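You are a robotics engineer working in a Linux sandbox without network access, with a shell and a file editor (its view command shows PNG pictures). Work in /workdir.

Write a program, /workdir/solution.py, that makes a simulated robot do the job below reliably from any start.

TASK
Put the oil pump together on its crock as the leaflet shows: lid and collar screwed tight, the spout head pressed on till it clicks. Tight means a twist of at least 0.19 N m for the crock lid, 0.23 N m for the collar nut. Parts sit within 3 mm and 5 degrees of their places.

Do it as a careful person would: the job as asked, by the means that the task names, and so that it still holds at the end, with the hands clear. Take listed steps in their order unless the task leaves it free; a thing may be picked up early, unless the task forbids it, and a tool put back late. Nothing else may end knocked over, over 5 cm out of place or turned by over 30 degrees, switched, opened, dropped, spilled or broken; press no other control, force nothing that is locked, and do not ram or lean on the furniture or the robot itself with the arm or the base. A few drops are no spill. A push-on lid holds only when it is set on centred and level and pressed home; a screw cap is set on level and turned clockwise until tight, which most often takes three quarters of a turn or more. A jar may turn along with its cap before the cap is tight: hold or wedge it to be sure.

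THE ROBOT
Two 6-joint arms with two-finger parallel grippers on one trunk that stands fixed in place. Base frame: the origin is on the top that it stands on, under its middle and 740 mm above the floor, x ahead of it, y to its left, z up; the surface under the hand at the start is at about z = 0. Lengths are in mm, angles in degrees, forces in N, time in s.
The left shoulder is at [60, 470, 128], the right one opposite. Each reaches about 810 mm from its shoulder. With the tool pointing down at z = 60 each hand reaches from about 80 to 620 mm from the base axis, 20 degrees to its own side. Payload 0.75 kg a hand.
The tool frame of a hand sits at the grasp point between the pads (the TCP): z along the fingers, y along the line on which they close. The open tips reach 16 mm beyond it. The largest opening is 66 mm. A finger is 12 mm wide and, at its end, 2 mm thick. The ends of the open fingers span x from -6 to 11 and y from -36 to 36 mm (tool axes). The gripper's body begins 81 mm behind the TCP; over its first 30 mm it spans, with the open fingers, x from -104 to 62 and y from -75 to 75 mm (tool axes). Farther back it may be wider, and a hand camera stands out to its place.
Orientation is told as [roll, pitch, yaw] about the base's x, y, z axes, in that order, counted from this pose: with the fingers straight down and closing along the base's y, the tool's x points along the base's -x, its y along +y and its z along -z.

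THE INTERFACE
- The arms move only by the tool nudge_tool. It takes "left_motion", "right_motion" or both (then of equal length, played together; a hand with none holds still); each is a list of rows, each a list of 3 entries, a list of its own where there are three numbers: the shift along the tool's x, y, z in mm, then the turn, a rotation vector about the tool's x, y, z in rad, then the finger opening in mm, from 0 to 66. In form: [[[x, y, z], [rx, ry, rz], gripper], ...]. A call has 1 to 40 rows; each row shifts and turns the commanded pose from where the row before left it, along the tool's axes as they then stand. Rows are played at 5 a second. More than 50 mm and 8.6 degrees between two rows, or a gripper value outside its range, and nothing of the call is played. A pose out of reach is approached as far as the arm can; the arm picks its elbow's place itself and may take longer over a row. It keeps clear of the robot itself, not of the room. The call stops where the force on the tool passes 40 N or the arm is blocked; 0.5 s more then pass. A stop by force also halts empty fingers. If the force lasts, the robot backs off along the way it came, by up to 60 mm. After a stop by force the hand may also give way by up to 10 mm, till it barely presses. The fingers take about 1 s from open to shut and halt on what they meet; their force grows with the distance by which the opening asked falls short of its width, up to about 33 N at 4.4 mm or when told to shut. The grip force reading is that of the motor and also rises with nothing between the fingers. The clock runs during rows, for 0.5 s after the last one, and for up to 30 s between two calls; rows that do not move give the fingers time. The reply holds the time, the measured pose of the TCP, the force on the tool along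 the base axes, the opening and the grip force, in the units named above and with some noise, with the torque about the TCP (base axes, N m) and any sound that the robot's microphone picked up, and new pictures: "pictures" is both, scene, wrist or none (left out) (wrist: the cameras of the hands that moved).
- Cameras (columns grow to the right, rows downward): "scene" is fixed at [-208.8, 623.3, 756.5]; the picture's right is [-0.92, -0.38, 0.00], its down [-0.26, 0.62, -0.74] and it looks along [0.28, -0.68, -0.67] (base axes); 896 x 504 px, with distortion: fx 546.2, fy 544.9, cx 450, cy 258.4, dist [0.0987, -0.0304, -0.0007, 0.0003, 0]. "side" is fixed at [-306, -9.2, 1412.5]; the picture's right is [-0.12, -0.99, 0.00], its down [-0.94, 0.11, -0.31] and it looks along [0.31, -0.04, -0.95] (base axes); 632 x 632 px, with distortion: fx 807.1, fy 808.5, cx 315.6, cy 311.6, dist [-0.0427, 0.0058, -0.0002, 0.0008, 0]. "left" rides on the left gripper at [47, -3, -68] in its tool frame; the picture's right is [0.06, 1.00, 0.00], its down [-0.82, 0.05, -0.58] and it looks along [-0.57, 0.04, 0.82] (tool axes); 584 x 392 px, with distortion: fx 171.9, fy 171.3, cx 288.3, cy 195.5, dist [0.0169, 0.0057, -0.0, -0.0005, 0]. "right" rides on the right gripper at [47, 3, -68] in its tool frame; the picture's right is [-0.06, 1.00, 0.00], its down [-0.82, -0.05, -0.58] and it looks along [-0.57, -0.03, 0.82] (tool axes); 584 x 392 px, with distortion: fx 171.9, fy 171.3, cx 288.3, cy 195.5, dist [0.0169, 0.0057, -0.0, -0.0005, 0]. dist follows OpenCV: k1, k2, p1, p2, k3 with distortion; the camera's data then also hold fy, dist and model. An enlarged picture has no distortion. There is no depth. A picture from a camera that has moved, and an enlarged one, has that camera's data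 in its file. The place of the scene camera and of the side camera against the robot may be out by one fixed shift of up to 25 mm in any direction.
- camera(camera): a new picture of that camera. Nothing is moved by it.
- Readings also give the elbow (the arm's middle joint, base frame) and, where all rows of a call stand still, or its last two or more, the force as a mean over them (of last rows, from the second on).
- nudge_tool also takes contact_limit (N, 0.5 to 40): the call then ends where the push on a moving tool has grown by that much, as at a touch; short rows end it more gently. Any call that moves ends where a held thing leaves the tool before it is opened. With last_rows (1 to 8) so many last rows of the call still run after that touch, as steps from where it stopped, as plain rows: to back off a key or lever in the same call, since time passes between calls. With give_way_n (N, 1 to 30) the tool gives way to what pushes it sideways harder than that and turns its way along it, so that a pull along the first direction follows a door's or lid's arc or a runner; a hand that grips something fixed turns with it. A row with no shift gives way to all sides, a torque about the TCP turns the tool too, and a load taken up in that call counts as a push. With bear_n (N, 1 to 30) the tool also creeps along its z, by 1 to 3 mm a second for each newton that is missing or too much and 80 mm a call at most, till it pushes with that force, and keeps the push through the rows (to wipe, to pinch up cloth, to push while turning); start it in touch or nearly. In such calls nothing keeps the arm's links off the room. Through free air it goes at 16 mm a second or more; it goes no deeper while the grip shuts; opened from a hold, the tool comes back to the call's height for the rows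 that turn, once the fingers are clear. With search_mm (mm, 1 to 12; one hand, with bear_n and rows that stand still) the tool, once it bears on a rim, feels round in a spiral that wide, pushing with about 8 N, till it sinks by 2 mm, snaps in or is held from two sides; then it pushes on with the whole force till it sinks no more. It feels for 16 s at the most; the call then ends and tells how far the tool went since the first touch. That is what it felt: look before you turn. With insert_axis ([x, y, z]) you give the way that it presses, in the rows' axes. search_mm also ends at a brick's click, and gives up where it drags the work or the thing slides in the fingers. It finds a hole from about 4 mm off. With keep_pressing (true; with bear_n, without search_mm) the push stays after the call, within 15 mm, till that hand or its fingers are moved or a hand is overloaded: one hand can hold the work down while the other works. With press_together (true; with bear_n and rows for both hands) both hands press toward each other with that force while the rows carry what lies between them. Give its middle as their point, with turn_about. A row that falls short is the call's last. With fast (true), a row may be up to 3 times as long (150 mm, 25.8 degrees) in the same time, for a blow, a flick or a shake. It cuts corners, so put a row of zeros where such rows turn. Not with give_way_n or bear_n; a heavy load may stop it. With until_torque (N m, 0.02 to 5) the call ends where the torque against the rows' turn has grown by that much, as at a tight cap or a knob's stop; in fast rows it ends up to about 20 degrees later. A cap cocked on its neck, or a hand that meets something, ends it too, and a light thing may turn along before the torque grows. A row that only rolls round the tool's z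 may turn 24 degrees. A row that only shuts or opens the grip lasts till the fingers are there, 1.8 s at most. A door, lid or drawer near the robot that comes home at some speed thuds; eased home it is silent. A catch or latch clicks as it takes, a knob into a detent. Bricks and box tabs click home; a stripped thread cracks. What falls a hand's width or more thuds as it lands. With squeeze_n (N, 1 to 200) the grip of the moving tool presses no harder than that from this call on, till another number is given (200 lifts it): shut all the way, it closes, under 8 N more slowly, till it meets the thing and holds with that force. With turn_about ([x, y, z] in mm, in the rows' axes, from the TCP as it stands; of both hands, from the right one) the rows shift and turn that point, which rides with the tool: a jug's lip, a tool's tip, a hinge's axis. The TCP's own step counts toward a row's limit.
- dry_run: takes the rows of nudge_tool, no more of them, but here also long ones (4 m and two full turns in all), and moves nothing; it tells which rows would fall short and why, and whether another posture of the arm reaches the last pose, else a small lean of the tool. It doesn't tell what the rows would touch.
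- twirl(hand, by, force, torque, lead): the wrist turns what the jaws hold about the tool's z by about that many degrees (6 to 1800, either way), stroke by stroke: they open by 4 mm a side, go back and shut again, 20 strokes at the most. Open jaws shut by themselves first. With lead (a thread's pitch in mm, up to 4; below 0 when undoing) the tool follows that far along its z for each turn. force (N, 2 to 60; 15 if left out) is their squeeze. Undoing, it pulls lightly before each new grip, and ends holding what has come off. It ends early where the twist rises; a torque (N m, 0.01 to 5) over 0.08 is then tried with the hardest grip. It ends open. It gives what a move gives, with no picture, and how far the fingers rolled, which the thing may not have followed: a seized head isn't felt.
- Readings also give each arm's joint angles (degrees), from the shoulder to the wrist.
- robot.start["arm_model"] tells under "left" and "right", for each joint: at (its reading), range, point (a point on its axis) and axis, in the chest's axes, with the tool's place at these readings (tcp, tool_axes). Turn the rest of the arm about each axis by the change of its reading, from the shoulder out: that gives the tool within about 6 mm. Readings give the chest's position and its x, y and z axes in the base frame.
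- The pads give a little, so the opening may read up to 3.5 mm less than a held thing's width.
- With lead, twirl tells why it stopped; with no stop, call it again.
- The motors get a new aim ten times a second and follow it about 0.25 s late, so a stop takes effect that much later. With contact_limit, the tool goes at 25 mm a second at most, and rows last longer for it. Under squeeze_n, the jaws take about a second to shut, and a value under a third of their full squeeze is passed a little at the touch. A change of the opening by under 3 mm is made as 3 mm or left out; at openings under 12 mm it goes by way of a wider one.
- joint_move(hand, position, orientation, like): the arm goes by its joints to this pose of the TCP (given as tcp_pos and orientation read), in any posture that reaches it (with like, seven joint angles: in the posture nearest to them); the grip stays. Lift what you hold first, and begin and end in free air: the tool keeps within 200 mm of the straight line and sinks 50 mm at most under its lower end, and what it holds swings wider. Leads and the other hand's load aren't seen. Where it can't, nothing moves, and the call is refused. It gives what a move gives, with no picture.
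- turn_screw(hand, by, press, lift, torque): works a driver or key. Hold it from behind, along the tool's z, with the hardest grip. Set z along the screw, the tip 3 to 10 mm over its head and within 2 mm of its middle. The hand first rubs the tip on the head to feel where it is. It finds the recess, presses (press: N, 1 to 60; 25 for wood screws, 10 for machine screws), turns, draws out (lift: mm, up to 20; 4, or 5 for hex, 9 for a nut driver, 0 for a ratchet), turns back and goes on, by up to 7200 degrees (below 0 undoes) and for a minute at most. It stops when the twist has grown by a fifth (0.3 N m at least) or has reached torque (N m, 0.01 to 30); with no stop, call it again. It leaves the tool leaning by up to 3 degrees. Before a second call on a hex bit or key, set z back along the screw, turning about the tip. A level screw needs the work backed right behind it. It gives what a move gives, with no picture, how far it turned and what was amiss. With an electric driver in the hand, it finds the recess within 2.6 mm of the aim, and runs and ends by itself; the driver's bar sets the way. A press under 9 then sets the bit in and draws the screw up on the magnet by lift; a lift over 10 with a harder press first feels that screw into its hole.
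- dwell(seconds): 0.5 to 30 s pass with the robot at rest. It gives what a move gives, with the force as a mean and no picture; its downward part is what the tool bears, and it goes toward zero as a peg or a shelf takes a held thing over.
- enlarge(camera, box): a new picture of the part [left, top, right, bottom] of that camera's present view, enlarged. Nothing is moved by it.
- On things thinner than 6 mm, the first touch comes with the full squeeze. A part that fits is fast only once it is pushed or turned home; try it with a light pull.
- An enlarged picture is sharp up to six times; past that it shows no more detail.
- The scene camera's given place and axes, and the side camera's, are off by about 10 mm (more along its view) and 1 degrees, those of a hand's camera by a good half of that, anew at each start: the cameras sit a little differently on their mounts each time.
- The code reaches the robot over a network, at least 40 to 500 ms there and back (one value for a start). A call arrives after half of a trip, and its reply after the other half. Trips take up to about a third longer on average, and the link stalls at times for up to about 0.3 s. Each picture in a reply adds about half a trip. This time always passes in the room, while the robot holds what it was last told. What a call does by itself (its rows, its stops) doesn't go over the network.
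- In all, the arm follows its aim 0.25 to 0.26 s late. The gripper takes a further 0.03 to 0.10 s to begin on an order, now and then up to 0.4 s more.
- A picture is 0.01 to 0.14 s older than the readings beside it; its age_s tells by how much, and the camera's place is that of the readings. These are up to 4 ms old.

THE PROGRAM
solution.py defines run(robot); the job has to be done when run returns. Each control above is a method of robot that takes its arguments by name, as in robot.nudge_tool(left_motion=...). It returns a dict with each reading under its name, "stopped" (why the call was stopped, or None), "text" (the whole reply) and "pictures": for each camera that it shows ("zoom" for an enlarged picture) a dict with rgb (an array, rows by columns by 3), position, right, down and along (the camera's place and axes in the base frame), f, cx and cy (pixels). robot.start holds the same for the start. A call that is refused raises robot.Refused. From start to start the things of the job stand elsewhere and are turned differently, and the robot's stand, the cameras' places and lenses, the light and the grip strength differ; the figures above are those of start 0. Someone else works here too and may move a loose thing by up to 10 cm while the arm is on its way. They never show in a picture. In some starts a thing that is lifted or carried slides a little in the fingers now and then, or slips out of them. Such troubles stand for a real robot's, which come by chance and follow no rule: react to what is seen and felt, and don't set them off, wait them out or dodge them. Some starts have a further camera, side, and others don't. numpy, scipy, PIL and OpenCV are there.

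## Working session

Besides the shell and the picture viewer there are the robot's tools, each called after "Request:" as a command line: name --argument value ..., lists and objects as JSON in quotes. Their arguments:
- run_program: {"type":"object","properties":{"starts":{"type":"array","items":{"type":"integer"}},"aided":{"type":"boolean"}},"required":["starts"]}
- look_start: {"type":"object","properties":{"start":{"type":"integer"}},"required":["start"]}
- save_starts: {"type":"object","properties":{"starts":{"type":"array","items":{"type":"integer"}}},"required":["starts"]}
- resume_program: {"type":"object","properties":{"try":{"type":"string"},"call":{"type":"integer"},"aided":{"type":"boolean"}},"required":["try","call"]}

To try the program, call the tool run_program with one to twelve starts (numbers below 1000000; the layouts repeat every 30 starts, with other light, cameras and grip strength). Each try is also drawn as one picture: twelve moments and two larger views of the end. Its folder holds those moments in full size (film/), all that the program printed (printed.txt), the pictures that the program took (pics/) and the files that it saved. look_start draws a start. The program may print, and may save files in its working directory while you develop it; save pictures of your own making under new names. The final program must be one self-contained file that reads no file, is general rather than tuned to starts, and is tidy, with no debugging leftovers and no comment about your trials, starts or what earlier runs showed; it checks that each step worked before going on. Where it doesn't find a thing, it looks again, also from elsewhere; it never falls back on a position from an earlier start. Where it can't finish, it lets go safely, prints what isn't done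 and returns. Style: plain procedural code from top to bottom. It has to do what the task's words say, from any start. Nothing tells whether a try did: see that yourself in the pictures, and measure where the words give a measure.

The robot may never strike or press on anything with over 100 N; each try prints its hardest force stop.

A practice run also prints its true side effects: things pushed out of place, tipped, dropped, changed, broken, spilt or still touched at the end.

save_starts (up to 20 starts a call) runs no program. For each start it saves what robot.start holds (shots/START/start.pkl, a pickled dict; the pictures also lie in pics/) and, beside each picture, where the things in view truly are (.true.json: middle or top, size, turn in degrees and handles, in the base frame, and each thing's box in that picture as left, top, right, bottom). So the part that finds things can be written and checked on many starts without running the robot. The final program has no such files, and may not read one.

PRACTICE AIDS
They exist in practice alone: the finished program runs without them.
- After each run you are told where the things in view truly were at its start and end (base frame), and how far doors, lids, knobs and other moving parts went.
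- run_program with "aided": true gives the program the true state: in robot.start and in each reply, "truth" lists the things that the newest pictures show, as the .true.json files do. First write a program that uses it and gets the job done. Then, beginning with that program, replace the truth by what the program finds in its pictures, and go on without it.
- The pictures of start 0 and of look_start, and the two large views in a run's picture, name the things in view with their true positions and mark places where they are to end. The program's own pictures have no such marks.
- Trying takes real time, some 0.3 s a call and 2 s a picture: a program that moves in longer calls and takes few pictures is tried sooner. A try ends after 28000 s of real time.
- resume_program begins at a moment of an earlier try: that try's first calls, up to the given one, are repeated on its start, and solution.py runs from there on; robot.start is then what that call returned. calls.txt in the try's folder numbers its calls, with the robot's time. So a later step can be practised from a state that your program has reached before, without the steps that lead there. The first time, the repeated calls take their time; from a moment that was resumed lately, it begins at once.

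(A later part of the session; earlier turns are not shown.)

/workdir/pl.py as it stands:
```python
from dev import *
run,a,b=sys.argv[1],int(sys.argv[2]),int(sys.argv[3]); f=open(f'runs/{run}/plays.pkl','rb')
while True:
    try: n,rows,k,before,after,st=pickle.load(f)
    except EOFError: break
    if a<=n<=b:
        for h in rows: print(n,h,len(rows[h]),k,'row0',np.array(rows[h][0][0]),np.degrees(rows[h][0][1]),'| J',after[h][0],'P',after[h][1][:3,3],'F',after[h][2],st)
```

```bash
cd /workdir && for r in 14 36 19 4; do echo "#### $r"; n=$(grep -n "EXC" runs/034_start$r/trace.txt | head -1 | cut -d: -f1); sed -n "$((n-14)),$((n+6))p" runs/034_start$r/trace.txt | cut -c1-190; done; echo; grep -h "!!" runs/034_*/trace.txt | grep -v "heard" | cut -c1-250
```

```text
#### 14
[39]   score lid 1 0.93 [183.3 129.3   9. ] tilt 1 sunk -0.4
[40] plan lid left price 8.4 straight depth 11 lean 0 tilt 1 28.5 66 [ 69.    9.4 114.    4.2  56.3  -2. ] 1.1s
[42]   fit lid [ 0.   0.  -0.  -0.3  0.1  0. ] 0.84 at [183.  129.4   9. ]
[42]   (fit) lid [ 0.2  0.1 -0.1 -0.   0.   0.2] 0.70
[42]   score lid 1 0.90 [183.  129.5   9.2] tilt 1 sunk -0.7
[42]   (fit) lid [ 0.2  0.1 -0.1 -0.3  0.2  0.2] 0.70
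[42]   score lid 1 0.90 [183.  129.5   9.2] tilt 1 sunk -0.8
[44]   settle 2 [ -0.8   2.1 -25. ] -> [-0.   0.1  0.   0.7  0.5 -0.6]
[50]   glide True 89->57 now 57.1 lag [ 0.5 -0.8  0.5  0.1  0.1  0.4] lat 1.1 Fz [5, 1, 4, 5, 5, 5]
[53]   glide True 57->49 now 48.2 lag [ 0.5  0.1 -0.5] lat 0.8 Fz [5, 5, 4]
[53]   settle 0 [ 0.7 -0.2  0.5] -> [-0.   0.   0.   0.7 -0.2  0.5]
[54]   grip 0 -> 51.5 28.7
[58]   glide True 48->72 now 71.3 lag [3.  0.3 1.2 0.5] lat 2.8 Fz [-7, -6, -9, -7]
[59]    !! stopped in row 4 (left hand): the held thing left the tool; the commanded pose is now the measured one stopped in row 4 (left hand): the held thing left the tool; the commanded po
[59]   EXC Mishap('the lid slipped out of the fingers')
[59]   truth lid [183.0, 142.0, 31.0] yaw 7.0 tilt 0 [8.0, 54.0] {}
[59]   truth crock [187.0, -20.0, 54.0] yaw -90.0 tilt 0 [0.0, 108.0] {}
[60]   grip 16.0 -> 15.8 0.0
[61]   lift_off 35 from 157.4 by 27.5
[61] KEPT w_lid_61
[61] ===== lid
#### 36
[454]   (fit) collar [-1.4 -0.6  0.1 -0.4 -0.9 -1. ] 0.71
[454]   score collar 1 0.81 [ 87.7 232.8   9.1] tilt 5 sunk 1.0
[454]   (fit) collar [-0.  -0.   0.  -0.4 -0.5 -0.1] 0.64
[454]   (fit) collar [-4.   0.7  0.1 -0.1 -0.4 -1.2] 0.44
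[454]   score collar 1 0.65 [ 88.2 235.2  31.1] tilt 172 sunk 2.5
[454]   (fit) collar [-26.    4.5   0.4  -0.6   0.2   3.8] 0.50
[454]   score collar 1 0.80 [ 88.8 240.3  34.8] tilt 150 sunk 5.3
[456]   settle 2 [ -1.5   0.7 -18.2] -> [ 0.2  0.1 -0.1  0.1 -0.6 -2.2]
[462]   glide True 70->38 now 38.9 lag [ 0.8  0.1 -0.2 -0.2 -0.3  0.7] lat 1.3 Fz [5, 5, 5, 6, 2, 4]
[465]   glide True 38->30 now 29.9 lag [-0.6  0.  -0.4] lat 1.2 Fz [4, 4, 4]
[465]   settle 0 [-0.5  0.6  0.4] -> [ 0.1 -0.3 -0.3 -0.5  0.6  0.4]
[466]   grip 0 -> 49.7 32.8
[470]   glide True 30->54 now 53.9 lag [ 0.9  0.8 -0.9 -0.2] lat 2.0 Fz [-5, -8, -7, -8]
[471]    !! stopped in row 5 (left hand): the held thing left the tool; the commanded pose is now the measured one stopped in row 5 (left hand): the held thing left the tool; the commanded p
[471]   EXC Mishap('the collar slipped out of the fingers')
[471]   truth collar [97.0, 242.0, 19.0] yaw -65.0 tilt 0 [8.0, 31.0] {}
[471]   truth crock [188.0, -21.0, 54.0] yaw -92.0 tilt 0 [0.0, 108.0] {}
[472]   grip 16.0 -> 16.1 0.2
[473]   lift_off 35 from 141.6 by 29.0
[473] KEPT w_collar_473
[473] ===== collar
#### 19
[34] KEPT w_lid_34
[34] ===== lid
[37]   fit crock [-0.   0.  -0.  -0.5 -0.7  1.3] 0.68 at [192.9 -19.2   1.4]
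[39]   fit lid [-0.  -0.  -0.  -0.7 -0.2  0. ] 0.89 at [225.2 224.4   8.1]
[39]   (fit) lid [-1.1 -0.  -0.   0.   0.1 -0.1] 0.77
[39]   score lid 1 0.97 [225.2 224.1   8. ] tilt 0 sunk 0.3
[39]   (fit) lid [-1.1 -0.  -0.  -0.7 -0.  -0.1] 0.77
[39]   score lid 1 0.97 [225.2 224.1   8. ] tilt 0 sunk 0.3
[40] plan lid left price 8.4 straight depth 11 lean 0 tilt 0 28.5 66 [ 57.1  -0.4 127.4  -0.3  51.5  -3.6] 1.2s
[42]   fit lid [-0.  -0.   0.  -4.7 -0.9 -0. ] 0.18 at [220.6 223.2   8. ]
[42]   (fit) lid [-0.1 -1.2  0.  -0.6  0.1 -1.7] 0.12
[42]   score lid 1 0.20 [220.4 223.3   6.3] tilt 1 sunk 2.7
[42]   (fit) lid [  7.  -32.6   0.1  -3.4  -1.2  -3.9] 0.16
[42]   score lid 1 0.24 [234.2 225.6   7.9] tilt 33 sunk 27.7
[42]   EXC Mishap('the lid is no longer where it was')
[42]   truth lid [173.0, 225.0, 31.0] yaw -96.0 tilt 0 [8.0, 54.0] {}
[42]   truth crock [187.0, -20.0, 54.0] yaw -90.0 tilt 0 [0.0, 108.0] {}
[43]   grip 66 -> 65.9 0.0
[44]   lift_off 35 from 106.6 by 26.0
[44] KEPT w_lid_44
[44] ===== lid
#### 4
[275] ===== spring
[277]   coil 1.03 [   9.3 -137.8   11.5] tilt 90 yaw 172
[277]   fit spring [-0.  -0.   0.   0.8  1.   0. ] 0.62 at [  10.3 -139.4    0. ]
[277]   (fit) spring [-0.  -0.   0.  -0.   0.1  0. ] 0.44
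[277]   score spring 1 0.53 [  10.3 -139.3    0. ] tilt 0 sunk -1.0
[277]   (fit) spring [-0.  -0.   0.   0.8  1.1  0. ] 0.43
[277]   score spring 1 0.52 [  10.2 -139.3    0. ] tilt 0 sunk -1.0
[278] plan spring right price 16.7 straight depth 11 lean 48 tilt 42 44 47 [121.7  27.4 104.8 -33.6  76.7 142.1] 2.3s
[280]   coil 0.76 [  17.8 -137.8   16.5] tilt 104 yaw 171
[280]   fit spring [ 0.   0.  -0.  13.7 -1.1 -0. ] 0.73 at [   0.6 -134.3    5. ]
[280]   (fit) spring [ 0.  -0.  -0.   3.4 -0.5 -0.1] 0.51
[280]   score spring 1 0.51 [   4.  -134.9   -0.1] tilt 0 sunk -0.9
[280]   (fit) spring [-0.  -0.  -0.  16.8 -1.4 -0.1] 0.52
[280]   score spring 1 0.52 [   3.7 -134.7   -0.1] tilt 0 sunk -0.9
[280]   EXC Mishap('the spring has moved')
[280]   truth spring [13.0, -139.0, 12.0] yaw -99.0 tilt 90 [-4.0, 28.0] {}
[280]   truth crock [187.0, -20.0, 54.0] yaw -90.0 tilt 0 [0.0, 108.0] {}
[281]   grip 62.8 -> 62.6 0.0
[282]   lift_off 35 from 68.7 by 23.6
[282] KEPT w_spring_282
[282] ===== spring

[142]    !! stopped in row 26 (left hand): the torque grew by the amount asked; the commanded pose is now the measured one stopped in row 26 (left hand): the torque grew by the amount asked; the commanded pose is now the measured one
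[533]    !! stopped in row 34 (left hand): the torque grew by the amount asked; the commanded pose is now the measured one stopped in row 34 (left hand): the torque grew by the amount asked; the commanded pose is now the measured one
[59]    !! stopped in row 4 (left hand): the held thing left the tool; the commanded pose is now the measured one stopped in row 4 (left hand): the held thing left the tool; the commanded pose is now the measured one
[167]    !! stopped in row 27 (left hand): the torque grew by the amount asked; the commanded pose is now the measured one stopped in row 27 (left hand): the torque grew by the amount asked; the commanded pose is now the measured one
[573]    !! stopped in row 5 (left hand): the torque grew by the amount asked; the commanded pose is now the measured one stopped in row 5 (left hand): the torque grew by the amount asked; the commanded pose is now the measured one
[138]    !! stopped in row 27 (left hand): the torque grew by the amount asked; the commanded pose is now the measured one stopped in row 27 (left hand): the torque grew by the amount asked; the commanded pose is now the measured one
[150]    !! stopped in row 4 (left hand): the torque grew by the amount asked; the commanded pose is now the measured one stopped in row 4 (left hand): the torque grew by the amount asked; the commanded pose is now the measured one
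[524]    !! stopped in row 33 (left hand): the torque grew by the amount asked; the commanded pose is now the measured one stopped in row 33 (left hand): the torque grew by the amount asked; the commanded pose is now the measured one
[134]    !! stopped in row 23 (left hand): the torque grew by the amount asked; the commanded pose is now the measured one stopped in row 23 (left hand): the torque grew by the amount asked; the commanded pose is now the measured one
[150]    !! stopped in row 4 (left hand): the torque grew by the amount asked; the commanded pose is now the measured one stopped in row 4 (left hand): the torque grew by the amount asked; the commanded pose is now the measured one
[155]    !! None left hand out of reach, approached as far as the arm can: row 1 (row 1: the arm can't take that pose from this posture; short by 0.0 mm and 3.0 degrees)
[500]    !! stopped in row 40 (left hand): the torque grew by the amount asked; the commanded pose is now the measured one stopped in row 40 (left hand): the torque grew by the amount asked; the commanded pose is now the measured one
[164]    !! stopped in row 25 (left hand): the torque grew by the amount asked; the commanded pose is now the measured one stopped in row 25 (left hand): the torque grew by the amount asked; the commanded pose is now the measured one
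[182]    !! stopped in row 4 (left hand): the torque grew by the amount asked; the commanded pose is now the measured one stopped in row 4 (left hand): the torque grew by the amount asked; the commanded pose is now the measured one
[553]    !! stopped in row 38 (left hand): the torque grew by the amount asked; the commanded pose is now the measured one stopped in row 38 (left hand): the torque grew by the amount asked; the commanded pose is now the measured one
[140]    !! stopped in row 21 (left hand): the torque grew by the amount asked; the commanded pose is now the measured one stopped in row 21 (left hand): the torque grew by the amount asked; the commanded pose is now the measured one
[146]    !! stopped in row 23 (left hand): the torque grew by the amount asked; the commanded pose is now the measured one stopped in row 23 (left hand): the torque grew by the amount asked; the commanded pose is now the measured one
[471]    !! stopped in row 5 (left hand): the held thing left the tool; the commanded pose is now the measured one stopped in row 5 (left hand): the held thing left the tool; the commanded pose is now the measured one
[541]    !! stopped in row 2 (left hand): the force on the tool passed its limit at 40 N (the readings are from after the stop); the commanded pose is now the measured one stops so far: 1, the hardest at 40 N | stopped in row 2 (left hand): the force
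[600]    !! stopped in row 34 (left hand): the torque grew by the amount asked; the commanded pose is now the measured one stops so far: 1, the hardest at 40 N | stopped in row 34 (left hand): the torque grew by the amount asked; the commanded pose i
[137]    !! stopped in row 21 (left hand): the torque grew by the amount asked; the commanded pose is now the measured one stopped in row 21 (left hand): the torque grew by the amount asked; the commanded pose is now the measured one
[523]    !! stopped in row 35 (left hand): the torque grew by the amount asked; the commanded pose is now the measured one stopped in row 35 (left hand): the torque grew by the amount asked; the commanded pose is now the measured one
[142]    !! stopped in row 21 (left hand): the torque grew by the amount asked; the commanded pose is now the measured one stopped in row 21 (left hand): the torque grew by the amount asked; the commanded pose is now the measured one
[156]    !! stopped in row 4 (left hand): the torque grew by the amount asked; the commanded pose is now the measured one stopped in row 4 (left hand): the torque grew by the amount asked; the commanded pose is now the measured one
[134]    !! stopped in row 22 (left hand): the torque grew by the amount asked; the commanded pose is now the measured one stopped in row 22 (left hand): the torque grew by the amount asked; the commanded pose is now the measured one
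[150]    !! stopped in row 4 (left hand): the torque grew by the amount asked; the commanded pose is now the measured one stopped in row 4 (left hand): the torque grew by the amount asked; the commanded pose is now the measured one
[524]    !! stopped in row 37 (left hand): the torque grew by the amount asked; the commanded pose is now the measured one stopped in row 37 (left hand): the torque grew by the amount asked; the commanded pose is now the measured one
```

```bash
cd /workdir && grep -n "^\[5[2-4][0-9]\]" runs/034_start36/trace.txt | cut -c1-200 | grep -v "(fit)" | tail -32; python pl.py 034_start36 536 543 | cut -c1-220; echo; n=$(grep -n "===== spout" runs/034_start19/trace.txt | head -1 | cut -d: -f1); tail -n +$n runs/034_start19/trace.txt | grep "glide\|bear\|on_stack\|truth\|settle\|fit rod" | cut -c1-170
```

```text
428:[530]   glide True 210->175 now 177.1 lag [-0.2 -1.6 -0.2 -3.6 -2.1  0.5 -0.1  0.  -0.4  2.3  1.9 -4.2 -1.5  2.2] lat 1.1 Fz [6, 4, 6, 7, 6, 7, 6, 6, 0, 3, 5, 6, -1, 6]
429:[541]    !! stopped in row 2 (left hand): the force on the tool passed its limit at 40 N (the readings are from after the stop); the commanded pose is now the measured one stops so far: 1, the har
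430:[542]   glide False 175->139 now 142.3 lag [ 0.   0.1 -0.6  2.6  1.9  2.7 -4.7 -1.7 -0.5 -0.6  0.2  3.2] lat 2.1 Fz [5, 5, 1, -5, -2, 5, 4, 1, 3, 4, 1, 4]
431:[543]   grip 66.0 -> 66.0 0.1
432:[548]   glide True 164->194 now 193.4 lag [-1.4  1.3  1.2 -3.2  0.6] lat 0.9 Fz [-5, -5, -5, -6, -6]
536 left 2 {} row0 [-0.8 -1.4 -2.9] [-0.7  0.3 -0. ] | J [  75.2   32.8   51.3   -1.4   97.8 -118.4] P [193.6 -16.2 179.4] F [  3.1 -13.2   5.2] None
537 left 2 {} row0 [-0.8 -1.6  5.7] [ 0.4 -0.2 -0.5] | J [  75.1   32.8   53.3   -1.4   96.7 -117.9] P [193.4 -13.9 169.1] F [  5.6 -17.9   4. ] None
538 left 2 {} row0 [ 0.1  0.3 -1.7] [-0.5  0.3  0.3] | J [  75.1   32.8   53.3   -1.4   96.6 -117.9] P [193.5 -14.4 169.1] F [  5.  -16.4   1.9] None
539 left 2 {} row0 [-0.1  0.1  1.3] [-0.3  0.1  0.2] | J [  75.2   32.7   53.8   -1.4   96.  -118.3] P [193.6 -15.  167.3] F [  6.1 -21.7   3.6] None
540 left 2 {} row0 [-0.4 -0.4  2.5] [-0.1 -0.  -0.4] | J [  75.1   32.1   55.4   -1.4   94.9 -117.9] P [193.1 -13.3 164.2] F [  6.2 -21.8   4.5] None
541 left 2 {} row0 [ 0.8  1.9 10.2] [ 0.6 -0.3  0.4] | J [  75.1   31.9   56.1   -1.3   94.1 -117.5] P [193.2 -13.9 161.9] F [ 1.8 -4.3  1.9] stopped in row 2 (left hand): the force on the tool passed its limit at 40 N (
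542 left 2 {} row0 [-0.5 -1.3 -8. ] [-0.8  0.3 -0.6] | J [  75.1   31.7   56.4   -1.3   93.8 -117.5] P [193.3 -13.6 161.9] F [  6.  -21.3   4.1] None
543 left 3 {'squeeze_n': 200} row0 [0. 0. 0.] [0. 0. 0.] | J [  75.1   31.8   56.2   -1.1   94.1 -117.5] P [192.1 -13.2 162.4] F [-0.2  0.1 -4.6] None

[570]   settle 2 [ -2.7  -1.5 -18.3] -> [ 0.3  0.2  0.   0.4  0.7 -1.1]
[576]   glide True 76->44 now 43.4 lag [ 0.   1.3 -1.5  0.5  0.3 -0.8] lat 1.3 Fz [5, 4, 6, 5, 5, 5]
[579]   glide True 44->36 now 37.0 lag [-1.2  0.8  0.8] lat 1.7 Fz [2, 4, 5]
[580]   settle 1 [ 0.  -1.1 -0.8] -> [ 0.5  0.1 -0.4 -0.2 -1.1 -0.7]
[585]   glide True 37->61 now 60.8 lag [1.8 0.  0.5 0.2] lat 2.9 Fz [-8, -7, -8, -7]
[590]   settle 4 [-1.3  1.1 16.2] -> [-0.5 -0.2  0.  -0.7  0.9 -3. ]
[591]   fit rod [ 0.2  0.8 -0.  -0.1 -0.3  1. ] 0.66 at [193.8 -17.5 106. ]
[598]   settle 7 [-22.8 -21.4   4.7] -> [ 0.3  0.1 -0.  -0.2  0.8 -0.2]
[602]   settle 3 [-0.3  0.7 -0.3] -> [-0.3 -0.3 -0.  -0.3  0.2 -2.4]
[609]   glide False 208->193 now 197.7 lag [-0.7  2.   2.6 -0.   2.   3.5] lat 1.8 Fz [9, 9, -4, 8, 10, 12, 2]
[613]   glide True 227->245 now 247.2 lag [ 3.  -0.1  3.1 -2. ] lat 1.3 Fz [-7, -10, -4, -8]
[614]   settle 0 [-0.5  1.8  0.8] -> [-1.1 -0.2  0.1 -0.5  1.8  0.8]
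[615]   fit rod [-0.2  0.  -0.   0.1 -0.4  0.6] 0.69 at [193.8 -17.2 106.4]
[621]   settle 6 [-21.8 -24.6   8.6] -> [ 0.1 -0.1  0.1  0.6 -0.4 -0.4]
[623]   settle 1 [ 0.4 -0.5 -0.5] -> [ 0.1  0.1 -0.1  0.2  0.5  0. ]
[630]   glide False 208->193 now 198.3 lag [-0.9  1.6 -2.3 -0.4  1.7  3.5] lat 1.2 Fz [7, -1, 9, 10, 11, 13, -7]
[634]   glide True 227->245 now 244.1 lag [ 4.3  0.6 -2.   1.3] lat 1.7 Fz [-3, -9, -11, -10]
[636]   settle 1 [-1.   3.5  0.1] -> [-1.1 -0.4 -0.  -0.1  1.4  0.3]
[637]   fit rod [-0.3 -0.1 -0.   0.  -0.3  0.7] 0.68 at [193.5 -16.8 106.9]
[641]   settle 4 [-21.5 -25.    8.3] -> [ 0.4 -0.1  0.2  0.1 -0.4 -3. ]
[643]   settle 1 [-0.1 -0.4 -3. ] -> [ 0.5  0.3  0.  -0.3 -0.3 -1.2]
[650]   glide False 208->193 now 194.6 lag [0.7 0.7 2.2 2.9 0.1 2.3] lat 1.2 Fz [2, 5, 5, 5, 13, 14, 1]
[651]   bear 8 [196.5 -15.4 220. ] [-4.6 15.7  2.8] False
[652]   bear 11 [196.6 -16.2 215.8] [ 0.9 -2.1 16.8] True
[653]   bear 1 [196.5 -15.8 215.7] [-0.4 -2.7 15.4] True
[657]   on_stack spout True [-0.3 -0.2 -0.1  0.2  0.8 -0.6]
[657]   truth spout [157.0, -19.0, 202.0] yaw -92.0 tilt 0 [185.0, 218.0] {}
[657]   truth spout [157.0, -19.0, 202.0] yaw -92.0 tilt 0 [185.0, 218.0] {}
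[657]   truth crock [187.0, -20.0, 54.0] yaw -97.0 tilt 0 [0.0, 108.0] {}
```

```bash
cd /workdir && for r in 19 14 15 4 6; do echo "## $r"; grep -A1 "  screw " runs/034_start$r/trace.txt | grep -v "^--" | paste - - | sed -e 's/\[[0-9]*\] *//g' | cut -c1-200; done
```

```text
## 19
screw 156.0 did 155.2 twist 0.09 [193.3 -19.2 137.3] F [ 1.1 -3.  16.9] Tq [0.56, 0.38, 0.08]	yaws crock -91.0 lid 32.0 collar 175.0 [188.0, -21.0]
screw 156.0 did 156.2 twist 0.09 [193.3 -19.6 135.5] F [ 0.5 -3.1 18. ] Tq [0.62, 0.22, 0.09]	yaws crock -91.0 lid -124.0 collar 175.0 [188.0, -21.0]
screw 156.0 did 155.2 twist 0.08 [193.4 -20.1 135.3] F [-1.8  8.7  8.6] Tq [-0.2, 0.39, 0.08]	yaws crock -91.0 lid 81.0 collar 175.0 [188.0, -21.0]
screw 156.0 did 156.2 twist 0.05 [193.  -20.  132.6] F [-0.2 -0.2 14.6] Tq [0.34, 0.1, 0.05]	yaws crock -91.0 lid -76.0 collar 175.0 [188.0, -21.0]
screw 156.0 did 94.6 twist -0.10 [194.5 -20.  131.8] F [-2.6 12.2 -1.1] Tq [-0.36, -0.16, -0.1]	yaws crock -91.0 lid -171.0 collar 175.0 [188.0, -21.0]
screw 4.0 did 1.9 twist 0.19 [194.4 -19.9 131.4] F [ 1.  -7.5 15.9] Tq [1.19, -0.15, 0.2]	yaws crock -91.0 lid -173.0 collar 175.0 [188.0, -21.0]
screw 2.9 did 2.7 twist 0.27 [194.3 -20.1 131.4] F [ 0.3  0.  18.5] Tq [0.93, 0.06, 0.28]	yaws crock -91.0 lid -176.0 collar 175.0 [188.0, -21.0]
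screw 1.6 did 1.6 twist 0.27 [194.3 -20.1 131.4] F [-0.8  0.3 19.6] Tq [0.99, 0.07, 0.28]	yaws crock -91.0 lid -178.0 collar 175.0 [188.0, -21.0]
screw 1.6 did 1.2 twist 0.34 [194.3 -20.1 131.4] F [-0.2 -3.5 20.5] Tq [1.53, -0.05, 0.36]	yaws crock -91.0 lid -179.0 collar 175.0 [188.0, -21.0]
screw 1.5 did 1.3 twist 0.32 [194.3 -20.2 131.4] F [-1.4  1.7 17.9] Tq [1.09, 0.03, 0.33]	yaws crock -91.0 lid 180.0 collar 175.0 [188.0, -21.0]
screw 1.5 did 1.6 twist 0.34 [194.3 -20.2 131.3] F [-3.1  7.4 19.3] Tq [1.11, 0.03, 0.35]	yaws crock -91.0 lid 178.0 collar 175.0 [188.0, -21.0]
screw 1.5 did 1.1 twist 0.37 [194.3 -20.2 131.3] F [-0.3 -2.6 23.6] Tq [1.73, -0.1, 0.4]	yaws crock -91.0 lid 177.0 collar 175.0 [188.0, -21.0]
screw 1.5 did 1.5 twist 0.36 [194.2 -20.3 131.3] F [-0.8  0.6 20.2] Tq [1.29, -0.08, 0.38]	yaws crock -91.0 lid 175.0 collar 175.0 [188.0, -21.0]
screw 156.0 did 9.4 twist -0.27 [194.5 -20.3 131.3] F [ 3.3 -8.7  5.6] Tq [0.3, 0.31, -0.28]	yaws crock -93.0 lid 166.0 collar 175.0 [188.0, -21.0]
screw 4.0 did -0.1 twist 0.46 [194.4 -20.2 131.3] F [ 0.  -4.3 14.7] Tq [1.51, -0.38, 0.5]	yaws crock -93.0 lid 166.0 collar 175.0 [188.0, -21.0]
screw 156.0 did 155.6 twist 0.06 [193.5 -18.4 159.1] F [-1.5  4.8 10.8] Tq [0.13, 0.04, 0.06]	yaws crock -94.0 lid 165.0 collar -88.0 [188.0, -20.0]
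screw 156.0 did 156.2 twist 0.09 [193.6 -18.9 156.3] F [ 1.6 -3.8 13.1] Tq [0.38, 0.17, 0.09]	yaws crock -94.0 lid 165.0 collar 116.0 [188.0, -20.0]
screw 156.0 did 155.6 twist 0.05 [193.8 -19.1 156.5] F [-3.8 15.   3.9] Tq [-0.3, -0.05, 0.05]	yaws crock -94.0 lid 165.0 collar -39.0 [188.0, -21.0]
screw 156.0 did 156.1 twist 0.01 [194.2 -19.6 153.5] F [-2.5  7.5 13. ] Tq [0.18, -0.11, 0.01]	yaws crock -95.0 lid 165.0 collar 165.0 [189.0, -21.0]
screw 156.0 did 155.7 twist 0.04 [193.  -20.5 153.9] F [ 1.1 -4.8 12.4] Tq [0.33, 0.35, 0.03]	yaws crock -97.0 lid 163.0 collar 5.0 [187.0, -20.0]
screw 156.0 did 142.8 twist -0.26 [191.2 -17.7 150.9] F [-1.4  5.4 -0.4] Tq [-0.41, -0.05, -0.26]	yaws crock -97.0 lid 162.0 collar -139.0 [187.0, -20.0]
screw 4.0 did 0.2 twist 0.35 [191.2 -17.6 150.5] F [-1.3  0.3 12.4] Tq [0.55, -0.04, 0.36]	yaws crock -97.0 lid 162.0 collar -139.0 [187.0, -20.0]
screw 1.5 did 1.0 twist 0.39 [191.2 -17.6 150.3] F [-1.4  1.1 19.5] Tq [0.7, -0.17, 0.41]	yaws crock -97.0 lid 162.0 collar -140.0 [187.0, -20.0]
## 14
screw 156.0 did 155.5 twist 0.01 [192.7 -15.2 137.7] F [ 1.2  0.8 16.1] Tq [0.48, 0.28, 0.01]	yaws crock -90.0 lid -98.0 collar -179.0 [187.0, -20.0]
screw 156.0 did 156.2 twist 0.09 [193.5 -16.3 136.1] F [-0.8  5.3  7.4] Tq [-0.18, 0.02, 0.09]	yaws crock -91.0 lid 105.0 collar -179.0 [187.0, -20.0]
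screw 156.0 did 155.3 twist 0.05 [192.7 -16.3 134.1] F [ 2.  -6.6 12.3] Tq [0.48, -0.14, 0.05]	yaws crock -91.0 lid -46.0 collar -179.0 [187.0, -20.0]
screw 156.0 did 156.1 twist 0.03 [193.3 -16.7 132.2] F [ 2.8 -4.6 13.7] Tq [0.73, -0.26, 0.03]	yaws crock -91.0 lid 157.0 collar -179.0 [187.0, -20.0]
screw 156.0 did 102.3 twist -0.11 [193.5 -16.3 131.8] F [-4.1 11.  -0.5] Tq [-0.24, -0.12, -0.11]	yaws crock -91.0 lid 58.0 collar -179.0 [187.0, -20.0]
screw 4.0 did 1.5 twist 0.17 [193.4 -16.3 131.7] F [ 0.8 -7.5 17.7] Tq [1.62, -0.09, 0.19]	yaws crock -91.0 lid 56.0 collar -179.0 [187.0, -20.0]
screw 2.6 did 2.0 twist 0.26 [193.3 -16.3 131.6] F [ 1.7 -4.  18.5] Tq [1.24, 0.15, 0.27]	yaws crock -91.0 lid 54.0 collar -179.0 [187.0, -20.0]
screw 1.5 did 1.7 twist 0.26 [193.3 -16.3 131.6] F [ 0.6 -4.2 19.1] Tq [1.39, -0.22, 0.29]	yaws crock -91.0 lid 52.0 collar -179.0 [187.0, -20.0]
screw 1.5 did 1.3 twist 0.32 [193.3 -16.4 131.6] F [ 0.  -1.4 20.7] Tq [1.21, 0.09, 0.33]	yaws crock -91.0 lid 51.0 collar -179.0 [187.0, -21.0]
screw 1.5 did 1.3 twist 0.29 [193.3 -16.4 131.6] F [ 0.  -1.6 19.9] Tq [1.17, 0.12, 0.3]	yaws crock -91.0 lid 50.0 collar -179.0 [187.0, -21.0]
screw 1.5 did 1.0 twist 0.34 [193.3 -16.5 131.6] F [ 0.4 -2.5 20.4] Tq [1.16, 0.11, 0.35]	yaws crock -91.0 lid 49.0 collar -179.0 [187.0, -21.0]
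screw 1.5 did 1.5 twist 0.32 [193.3 -16.5 131.6] F [ 0.  -0.8 20. ] Tq [1.04, 0.12, 0.33]	yaws crock -91.0 lid 47.0 collar -179.0 [187.0, -21.0]
screw 1.5 did 1.6 twist 0.36 [193.3 -16.5 131.6] F [ 0.  -0.5 20.1] Tq [1.07, 0.08, 0.37]	yaws crock -91.0 lid 46.0 collar -179.0 [187.0, -21.0]
screw 156.0 did 155.9 twist 0.03 [192.9 -15.4 156.2] F [-4.5 18.4  4.6] Tq [-0.31, -0.21, 0.03]	yaws crock -91.0 lid 45.0 collar -56.0 [187.0, -21.0]
screw 156.0 did 155.2 twist 0.09 [193.1 -16.  157. ] F [-3.4 12.7  6.7] Tq [-0.2, 0.02, 0.09]	yaws crock -92.0 lid 45.0 collar 153.0 [187.0, -21.0]
screw 156.0 did 155.5 twist 0.07 [193.4 -16.8 155.7] F [ 0.5  1.3 10.2] Tq [0.11, 0.16, 0.07]	yaws crock -92.0 lid 45.0 collar 3.0 [187.0, -21.0]
screw 156.0 did 155.4 twist 0.07 [197.1 -16.2 156.3] F [-0.7  7.4  9. ] Tq [0.16, 0.23, 0.06]	yaws crock -96.0 lid 40.0 collar -146.0 [192.0, -22.0]
screw 156.0 did 156.3 twist 0.04 [198.3 -18.5 153. ] F [-0.5  7.4 12.3] Tq [0.11, 0.0, 0.04]	yaws crock -96.0 lid 40.0 collar 58.0 [192.0, -22.0]
screw 156.0 did 155.6 twist 0.03 [197.8 -18.1 152. ] F [  4.7 -10.4  16.6] Tq [0.39, -0.03, 0.04]	yaws crock -96.0 lid 40.0 collar -86.0 [192.0, -22.0]
screw 156.0 did 16.6 twist -0.07 [198.6 -15.7 155.1] F [-1.5  3.5  0. ] Tq [-0.34, -0.12, -0.07]	yaws crock -96.0 lid 40.0 collar -98.0 [192.0, -22.0]
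screw 4.0 did 1.8 twist 0.17 [198.5 -15.6 154.8] F [ 2.4 -7.8 15.7] Tq [0.44, 0.32, 0.16]	yaws crock -96.0 lid 40.0 collar -99.0 [192.0, -22.0]
screw 2.8 did 2.2 twist 0.24 [198.6 -15.8 154.7] F [ 1.2 -5.7 17.9] Tq [0.5, 0.29, 0.24]	yaws crock -97.0 lid 40.0 collar -100.0 [192.0, -22.0]
screw 1.6 did 1.3 twist 0.33 [198.5 -15.7 154.4] F [ 1.9 -2.9 19.2] Tq [0.49, 0.26, 0.33]	yaws crock -97.0 lid 40.0 collar -101.0 [192.0, -22.0]
screw 1.5 did 1.1 twist 0.37 [198.6 -15.7 154.3] F [-1.4  3.2 18.8] Tq [0.35, 0.4, 0.36]	yaws crock -97.0 lid 39.0 collar -102.0 [192.0, -23.0]
## 15
screw 156.0 did 155.4 twist 0.05 [189.6 -20.7 138.6] F [ 0.   5.3 13. ] Tq [0.11, 0.28, 0.04]	yaws crock -94.0 lid 131.0 collar -153.0 [191.0, -21.0]
screw 156.0 did 156.3 twist 0.06 [190.5 -21.5 136.4] F [ 0.   1.8 11.7] Tq [0.38, 0.33, 0.05]	yaws crock -94.0 lid -26.0 collar -153.0 [191.0, -21.0]
screw 156.0 did 155.2 twist 0.10 [190.4 -22.9 135.6] F [ 2.  -4.1  7.6] Tq [-0.25, 0.41, 0.08]	yaws crock -94.0 lid -176.0 collar -153.0 [191.0, -21.0]
screw 156.0 did 156.2 twist 0.04 [188.4 -19.7 133.1] F [-1.3  7.6  5.3] Tq [-0.46, 0.06, 0.04]	yaws crock -95.0 lid 27.0 collar -153.0 [191.0, -21.0]
screw 156.0 did 102.6 twist -0.19 [191.  -21.4 132.9] F [-3.2 14.   0.3] Tq [-0.58, -0.06, -0.19]	yaws crock -95.0 lid -72.0 collar -153.0 [191.0, -21.0]
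screw 4.0 did 1.7 twist 0.23 [191.  -21.5 132.7] F [ 1.5 -6.5 15.6] Tq [0.67, 0.08, 0.23]	yaws crock -95.0 lid -74.0 collar -153.0 [191.0, -21.0]
screw 1.9 did 1.5 twist 0.26 [191.  -21.5 132.6] F [ 0.4 -5.6 19.9] Tq [1.27, 0.19, 0.27]	yaws crock -95.0 lid -75.0 collar -153.0 [191.0, -21.0]
screw 1.5 did 1.4 twist 0.35 [190.9 -21.5 132.6] F [ 0.8 -4.8 20.8] Tq [1.48, 0.08, 0.37]	yaws crock -95.0 lid -76.0 collar -153.0 [191.0, -21.0]
screw 1.5 did 1.3 twist 0.32 [190.9 -21.6 132.6] F [-1.4  4.6 16.3] Tq [0.95, -0.03, 0.34]	yaws crock -95.0 lid -78.0 collar -153.0 [191.0, -21.0]
screw 1.5 did 1.4 twist 0.25 [190.9 -21.6 132.6] F [-0.1 -2.  22.6] Tq [1.6, 0.03, 0.28]	yaws crock -95.0 lid -79.0 collar -153.0 [191.0, -21.0]
screw 156.0 did 12.7 twist -0.03 [190.7 -21.7 132.4] F [-4.3 14.4 -0.7] Tq [-0.36, -0.16, -0.03]	yaws crock -95.0 lid -91.0 collar -153.0 [191.0, -21.0]
screw 4.0 did 0.4 twist 0.64 [190.5 -21.6 132.4] F [-0.9 -3.9 17.2] Tq [1.09, 0.08, 0.65]	yaws crock -95.0 lid -91.0 collar -153.0 [191.0, -21.0]
screw 156.0 did 155.8 twist 0.04 [189.6 -20.9 161.6] F [-3.5 13.5  6.7] Tq [-0.32, -0.12, 0.04]	yaws crock -95.0 lid -91.0 collar 22.0 [191.0, -21.0]
screw 156.0 did 155.8 twist 0.09 [189.9 -21.4 158.7] F [ 1.1 -6.4 17.5] Tq [0.45, 0.09, 0.09]	yaws crock -95.0 lid -91.0 collar -133.0 [191.0, -21.0]
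screw 156.0 did 155.4 twist 0.06 [189.9 -21.6 156.9] F [-1.9  2.4 11.7] Tq [0.26, 0.08, 0.06]	yaws crock -95.0 lid -91.0 collar 67.0 [191.0, -21.0]
screw 156.0 did 155.5 twist 0.10 [190.2 -21.8 158. ] F [ 1.5 -5.2 19. ] Tq [0.48, 0.26, 0.1]	yaws crock -95.0 lid -91.0 collar -88.0 [191.0, -21.0]
screw 156.0 did 156.1 twist 0.07 [190.  -22.  156.1] F [ 0.8 -4.5 17.3] Tq [0.49, 0.01, 0.07]	yaws crock -95.0 lid -91.0 collar 117.0 [192.0, -22.0]
screw 156.0 did 125.6 twist -0.24 [190.2 -21.8 156.3] F [-1.1  9.3  0.2] Tq [-0.51, 0.01, -0.24]	yaws crock -95.0 lid -91.0 collar -8.0 [192.0, -22.0]
screw 4.0 did 1.1 twist 0.21 [190.4 -22.1 156. ] F [ 0.8 -6.4 14.2] Tq [0.46, 0.05, 0.21]	yaws crock -95.0 lid -92.0 collar -8.0 [192.0, -22.0]
screw 2.2 did 3.0 twist 0.11 [190.9 -22.7 154.6] F [ 0.6 -3.5 15.5] Tq [0.4, 0.13, 0.11]	yaws crock -95.0 lid -92.0 collar -8.0 [192.0, -22.0]
screw 3.6 did 4.3 twist -0.09 [191.6 -23.6 152.3] F [ 1.6 -7.1 17.8] Tq [0.45, 0.08, -0.09]	yaws crock -95.0 lid -92.0 collar -8.0 [192.0, -22.0]
screw 4.0 did 3.1 twist 0.11 [191.4 -23.8 150.7] F [ 1.3 -4.7 18.3] Tq [0.52, 0.12, 0.11]	yaws crock -95.0 lid -92.0 collar -8.0 [192.0, -22.0]
screw 3.7 did 2.3 twist 0.33 [191.5 -24.1 150.5] F [ 0.4 -2.4 19.9] Tq [0.42, 0.17, 0.33]	yaws crock -95.0 lid -92.0 collar -10.0 [192.0, -22.0]
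screw 1.5 did 1.1 twist 0.43 [191.4 -24.1 150.3] F [ 0.3 -4.5 20.8] Tq [0.59, 0.16, 0.43]	yaws crock -95.0 lid -92.0 collar -11.0 [192.0, -22.0]
## 4
screw 156.0 did 155.6 twist 0.08 [186.2 -20.1 138.4] F [-4.3 13.9  1. ] Tq [-0.37, -0.11, 0.08]	yaws crock -90.0 lid 129.0 collar 173.0 [187.0, -20.0]
screw 156.0 did 155.8 twist 0.09 [186.2 -19.8 136.4] F [ 1.  -3.7 17.9] Tq [0.43, 0.09, 0.09]	yaws crock -90.0 lid -28.0 collar 173.0 [187.0, -20.0]
screw 156.0 did 155.1 twist 0.10 [186.4 -20.4 134.6] F [ 1.6 -8.2 15.2] Tq [0.41, 0.3, 0.1]	yaws crock -90.0 lid 178.0 collar 173.0 [187.0, -20.0]
screw 156.0 did 156.4 twist 0.08 [186.1 -19.7 133.3] F [-1.4  2.3  6. ] Tq [-0.11, 0.04, 0.08]	yaws crock -90.0 lid 22.0 collar 173.0 [187.0, -20.0]
screw 156.0 did 79.9 twist -0.23 [186.7 -20.1 132.1] F [-2.4 11.4 -5.1] Tq [-0.22, 0.07, -0.23]	yaws crock -90.0 lid -57.0 collar 173.0 [187.0, -20.0]
screw 4.0 did 0.8 twist 0.26 [186.8 -19.8 132.1] F [ 1.3 -7.4 16.7] Tq [1.31, 0.34, 0.26]	yaws crock -90.0 lid -58.0 collar 173.0 [187.0, -20.0]
screw 1.7 did 1.9 twist 0.30 [186.7 -19.8 132.2] F [ 0.1 -5.6 18.9] Tq [1.39, 0.17, 0.3]	yaws crock -90.0 lid -60.0 collar 173.0 [187.0, -20.0]
screw 1.5 did 1.1 twist 0.38 [186.7 -19.8 132.3] F [ 1.6 -5.5 19.2] Tq [1.37, 0.46, 0.38]	yaws crock -90.0 lid -61.0 collar 173.0 [187.0, -20.0]
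screw 1.5 did 1.3 twist 0.36 [186.7 -19.8 132.3] F [-0.6  2.8 16.4] Tq [1.18, 0.22, 0.36]	yaws crock -90.0 lid -62.0 collar 173.0 [187.0, -20.0]
screw 1.5 did 1.6 twist 0.33 [186.7 -19.8 132.3] F [ 0.2 -3.1 22.4] Tq [1.5, 0.25, 0.33]	yaws crock -90.0 lid -64.0 collar 173.0 [187.0, -20.0]
screw 1.5 did 1.3 twist 0.39 [186.7 -19.8 132.3] F [-0.9 -1.3 21.1] Tq [1.38, 0.24, 0.39]	yaws crock -90.0 lid -65.0 collar 173.0 [187.0, -20.0]
screw 156.0 did 155.6 twist 0.03 [186.4 -20.1 160. ] F [-0.5  3.3 10. ] Tq [0.0, 0.05, 0.03]	yaws crock -90.0 lid -65.0 collar -98.0 [187.0, -20.0]
screw 156.0 did 156.0 twist 0.05 [186.2 -19.9 156.7] F [-1.3  1.1 14.1] Tq [0.32, 0.1, 0.05]	yaws crock -90.0 lid -65.0 collar 107.0 [187.0, -21.0]
screw 156.0 did 155.4 twist 0.06 [185.8 -19.9 157.1] F [-1.3  7.4  2.9] Tq [-0.15, 0.18, 0.05]	yaws crock -90.0 lid -65.0 collar -52.0 [187.0, -21.0]
screw 156.0 did 155.7 twist 0.10 [186.1 -20.  154.1] F [1.  0.4 9.5] Tq [0.12, 0.37, 0.09]	yaws crock -90.0 lid -65.0 collar 150.0 [187.0, -21.0]
screw 156.0 did 155.3 twist 0.10 [186.7 -20.9 152.1] F [ 2.3 -8.  14.4] Tq [0.16, 0.44, 0.09]	yaws crock -90.0 lid -65.0 collar 2.0 [187.0, -21.0]
screw 156.0 did 133.4 twist -0.19 [185.9 -20.2 154.2] F [-1.2  7.5 -0.7] Tq [-0.46, 0.01, -0.19]	yaws crock -90.0 lid -66.0 collar -126.0 [187.0, -21.0]
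screw 4.0 did 1.5 twist 0.18 [186.1 -20.2 154. ] F [ 0.2 -5.5 15.1] Tq [0.48, 0.1, 0.18]	yaws crock -90.0 lid -66.0 collar -127.0 [187.0, -21.0]
screw 2.6 did 2.3 twist 0.31 [186.2 -20.3 153.8] F [ 0.6 -3.6 17.7] Tq [0.43, 0.27, 0.3]	yaws crock -90.0 lid -66.0 collar -128.0 [187.0, -21.0]
screw 1.5 did 1.1 twist 0.30 [186.3 -20.4 153.7] F [ 0.  -2.4 18.5] Tq [0.4, 0.07, 0.3]	yaws crock -91.0 lid -66.0 collar -129.0 [187.0, -21.0]
screw 1.5 did 1.5 twist 0.39 [186.5 -20.5 153.6] F [ 0.5 -4.1 19.3] Tq [0.48, 0.05, 0.39]	yaws crock -91.0 lid -66.0 collar -130.0 [187.0, -21.0]
## 6
screw 156.0 did 155.2 twist 0.12 [193.5 -19.5 137.2] F [ 0.2  1.3 14.9] Tq [0.18, 0.49, 0.11]	yaws crock -91.0 lid -108.0 collar -81.0 [188.0, -20.0]
screw 156.0 did 156.3 twist 0.11 [194.9 -21.4 134.5] F [ 0.9 -4.6 15. ] Tq [0.22, 0.22, 0.11]	yaws crock -91.0 lid 94.0 collar -81.0 [188.0, -20.0]
screw 156.0 did 155.7 twist 0.06 [194.5 -20.7 133.3] F [-2.1  6.2 10.1] Tq [-0.14, 0.25, 0.05]	yaws crock -92.0 lid -57.0 collar -81.0 [188.0, -21.0]
screw 156.0 did 156.1 twist 0.11 [194.2 -21.1 130.9] F [ 1.8 -5.3 17.1] Tq [0.4, 0.2, 0.1]	yaws crock -92.0 lid 147.0 collar -81.0 [188.0, -21.0]
screw 156.0 did 82.9 twist -0.15 [195.1 -21.5 130.7] F [-3.4 12.7 -5.7] Tq [-0.16, 0.05, -0.15]	yaws crock -92.0 lid 66.0 collar -81.0 [188.0, -21.0]
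screw 4.0 did 1.6 twist 0.20 [195.1 -21.4 130.4] F [ 1.2 -6.3 15.6] Tq [0.7, 0.3, 0.2]	yaws crock -92.0 lid 65.0 collar -81.0 [188.0, -21.0]
screw 2.9 did 2.6 twist 0.23 [195.3 -21.1 130.1] F [ 0.6 -4.5 16.7] Tq [0.83, 0.14, 0.23]	yaws crock -92.0 lid 62.0 collar -81.0 [188.0, -21.0]
screw 2.5 did 2.4 twist 0.34 [195.3 -21.1 130.2] F [-0.1 -4.2 18.6] Tq [1.32, 0.29, 0.34]	yaws crock -92.0 lid 60.0 collar -81.0 [188.0, -21.0]
screw 1.5 did 1.3 twist 0.32 [195.2 -21.1 130.2] F [ 1.  -6.4 20.1] Tq [1.47, 0.32, 0.32]	yaws crock -92.0 lid 59.0 collar -81.0 [188.0, -21.0]
screw 1.5 did 1.6 twist 0.39 [195.2 -21.2 130.2] F [ 1.2 -6.2 20.7] Tq [1.52, 0.3, 0.39]	yaws crock -92.0 lid 57.0 collar -81.0 [188.0, -21.0]
screw 1.5 did 1.4 twist 0.36 [195.2 -21.2 130.2] F [ 0.1 -5.7 21. ] Tq [1.51, 0.21, 0.37]	yaws crock -92.0 lid 56.0 collar -81.0 [188.0, -21.0]
screw 1.5 did 1.4 twist 0.35 [195.2 -21.2 130.2] F [ 2.  -6.8 21.5] Tq [1.51, 0.2, 0.36]	yaws crock -92.0 lid 54.0 collar -81.0 [188.0, -21.0]
screw 156.0 did 9.4 twist -0.13 [194.9 -21.4 130.1] F [-3.1 10.9  0.3] Tq [-0.26, 0.08, -0.13]	yaws crock -92.0 lid 46.0 collar -81.0 [188.0, -21.0]
screw 4.0 did 0.4 twist 0.47 [194.8 -21.3 130.4] F [ 0.6 -8.2 17.2] Tq [1.45, 0.13, 0.47]	yaws crock -92.0 lid 46.0 collar -81.0 [189.0, -21.0]
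screw 156.0 did 155.5 twist 0.08 [194.3 -20.4 159.2] F [ 0.8 -0.9 18.9] Tq [0.31, 0.43, 0.07]	yaws crock -94.0 lid 45.0 collar -116.0 [189.0, -21.0]
screw 156.0 did 156.0 twist 0.07 [195.1 -21.7 156.6] F [ 0.2 -0.5 11.2] Tq [0.11, 0.16, 0.07]	yaws crock -94.0 lid 44.0 collar 88.0 [189.0, -21.0]
screw 156.0 did 155.0 twist 0.09 [194.5 -21.3 155.7] F [-3.7 12.1  4.1] Tq [-0.43, 0.12, 0.08]	yaws crock -94.0 lid 44.0 collar -66.0 [189.0, -21.0]
screw 156.0 did 155.9 twist 0.07 [194.5 -21.2 153. ] F [0.1 1.5 9.2] Tq [-0.05, 0.36, 0.06]	yaws crock -94.0 lid 44.0 collar 138.0 [189.0, -21.0]
screw 156.0 did 155.6 twist 0.09 [194.4 -21.1 152.4] F [-2.1  9.2  6.7] Tq [-0.35, 0.29, 0.08]	yaws crock -94.0 lid 44.0 collar -21.0 [189.0, -21.0]
screw 156.0 did 139.6 twist -0.29 [194.7 -21.  150.1] F [-1.4  7.5  0.2] Tq [-0.44, 0.11, -0.3]	yaws crock -94.0 lid 44.0 collar -163.0 [189.0, -21.0]
screw 4.0 did 0.1 twist 0.36 [194.7 -20.9 150. ] F [ 0.6 -4.7 16.5] Tq [0.67, -0.01, 0.37]	yaws crock -94.0 lid 44.0 collar -163.0 [189.0, -21.0]
screw 1.5 did 1.2 twist 0.44 [194.7 -20.8 149.7] F [ 0.9 -5.  17.4] Tq [0.7, -0.14, 0.46]	yaws crock -94.0 lid 44.0 collar -164.0 [189.0, -21.0]
```

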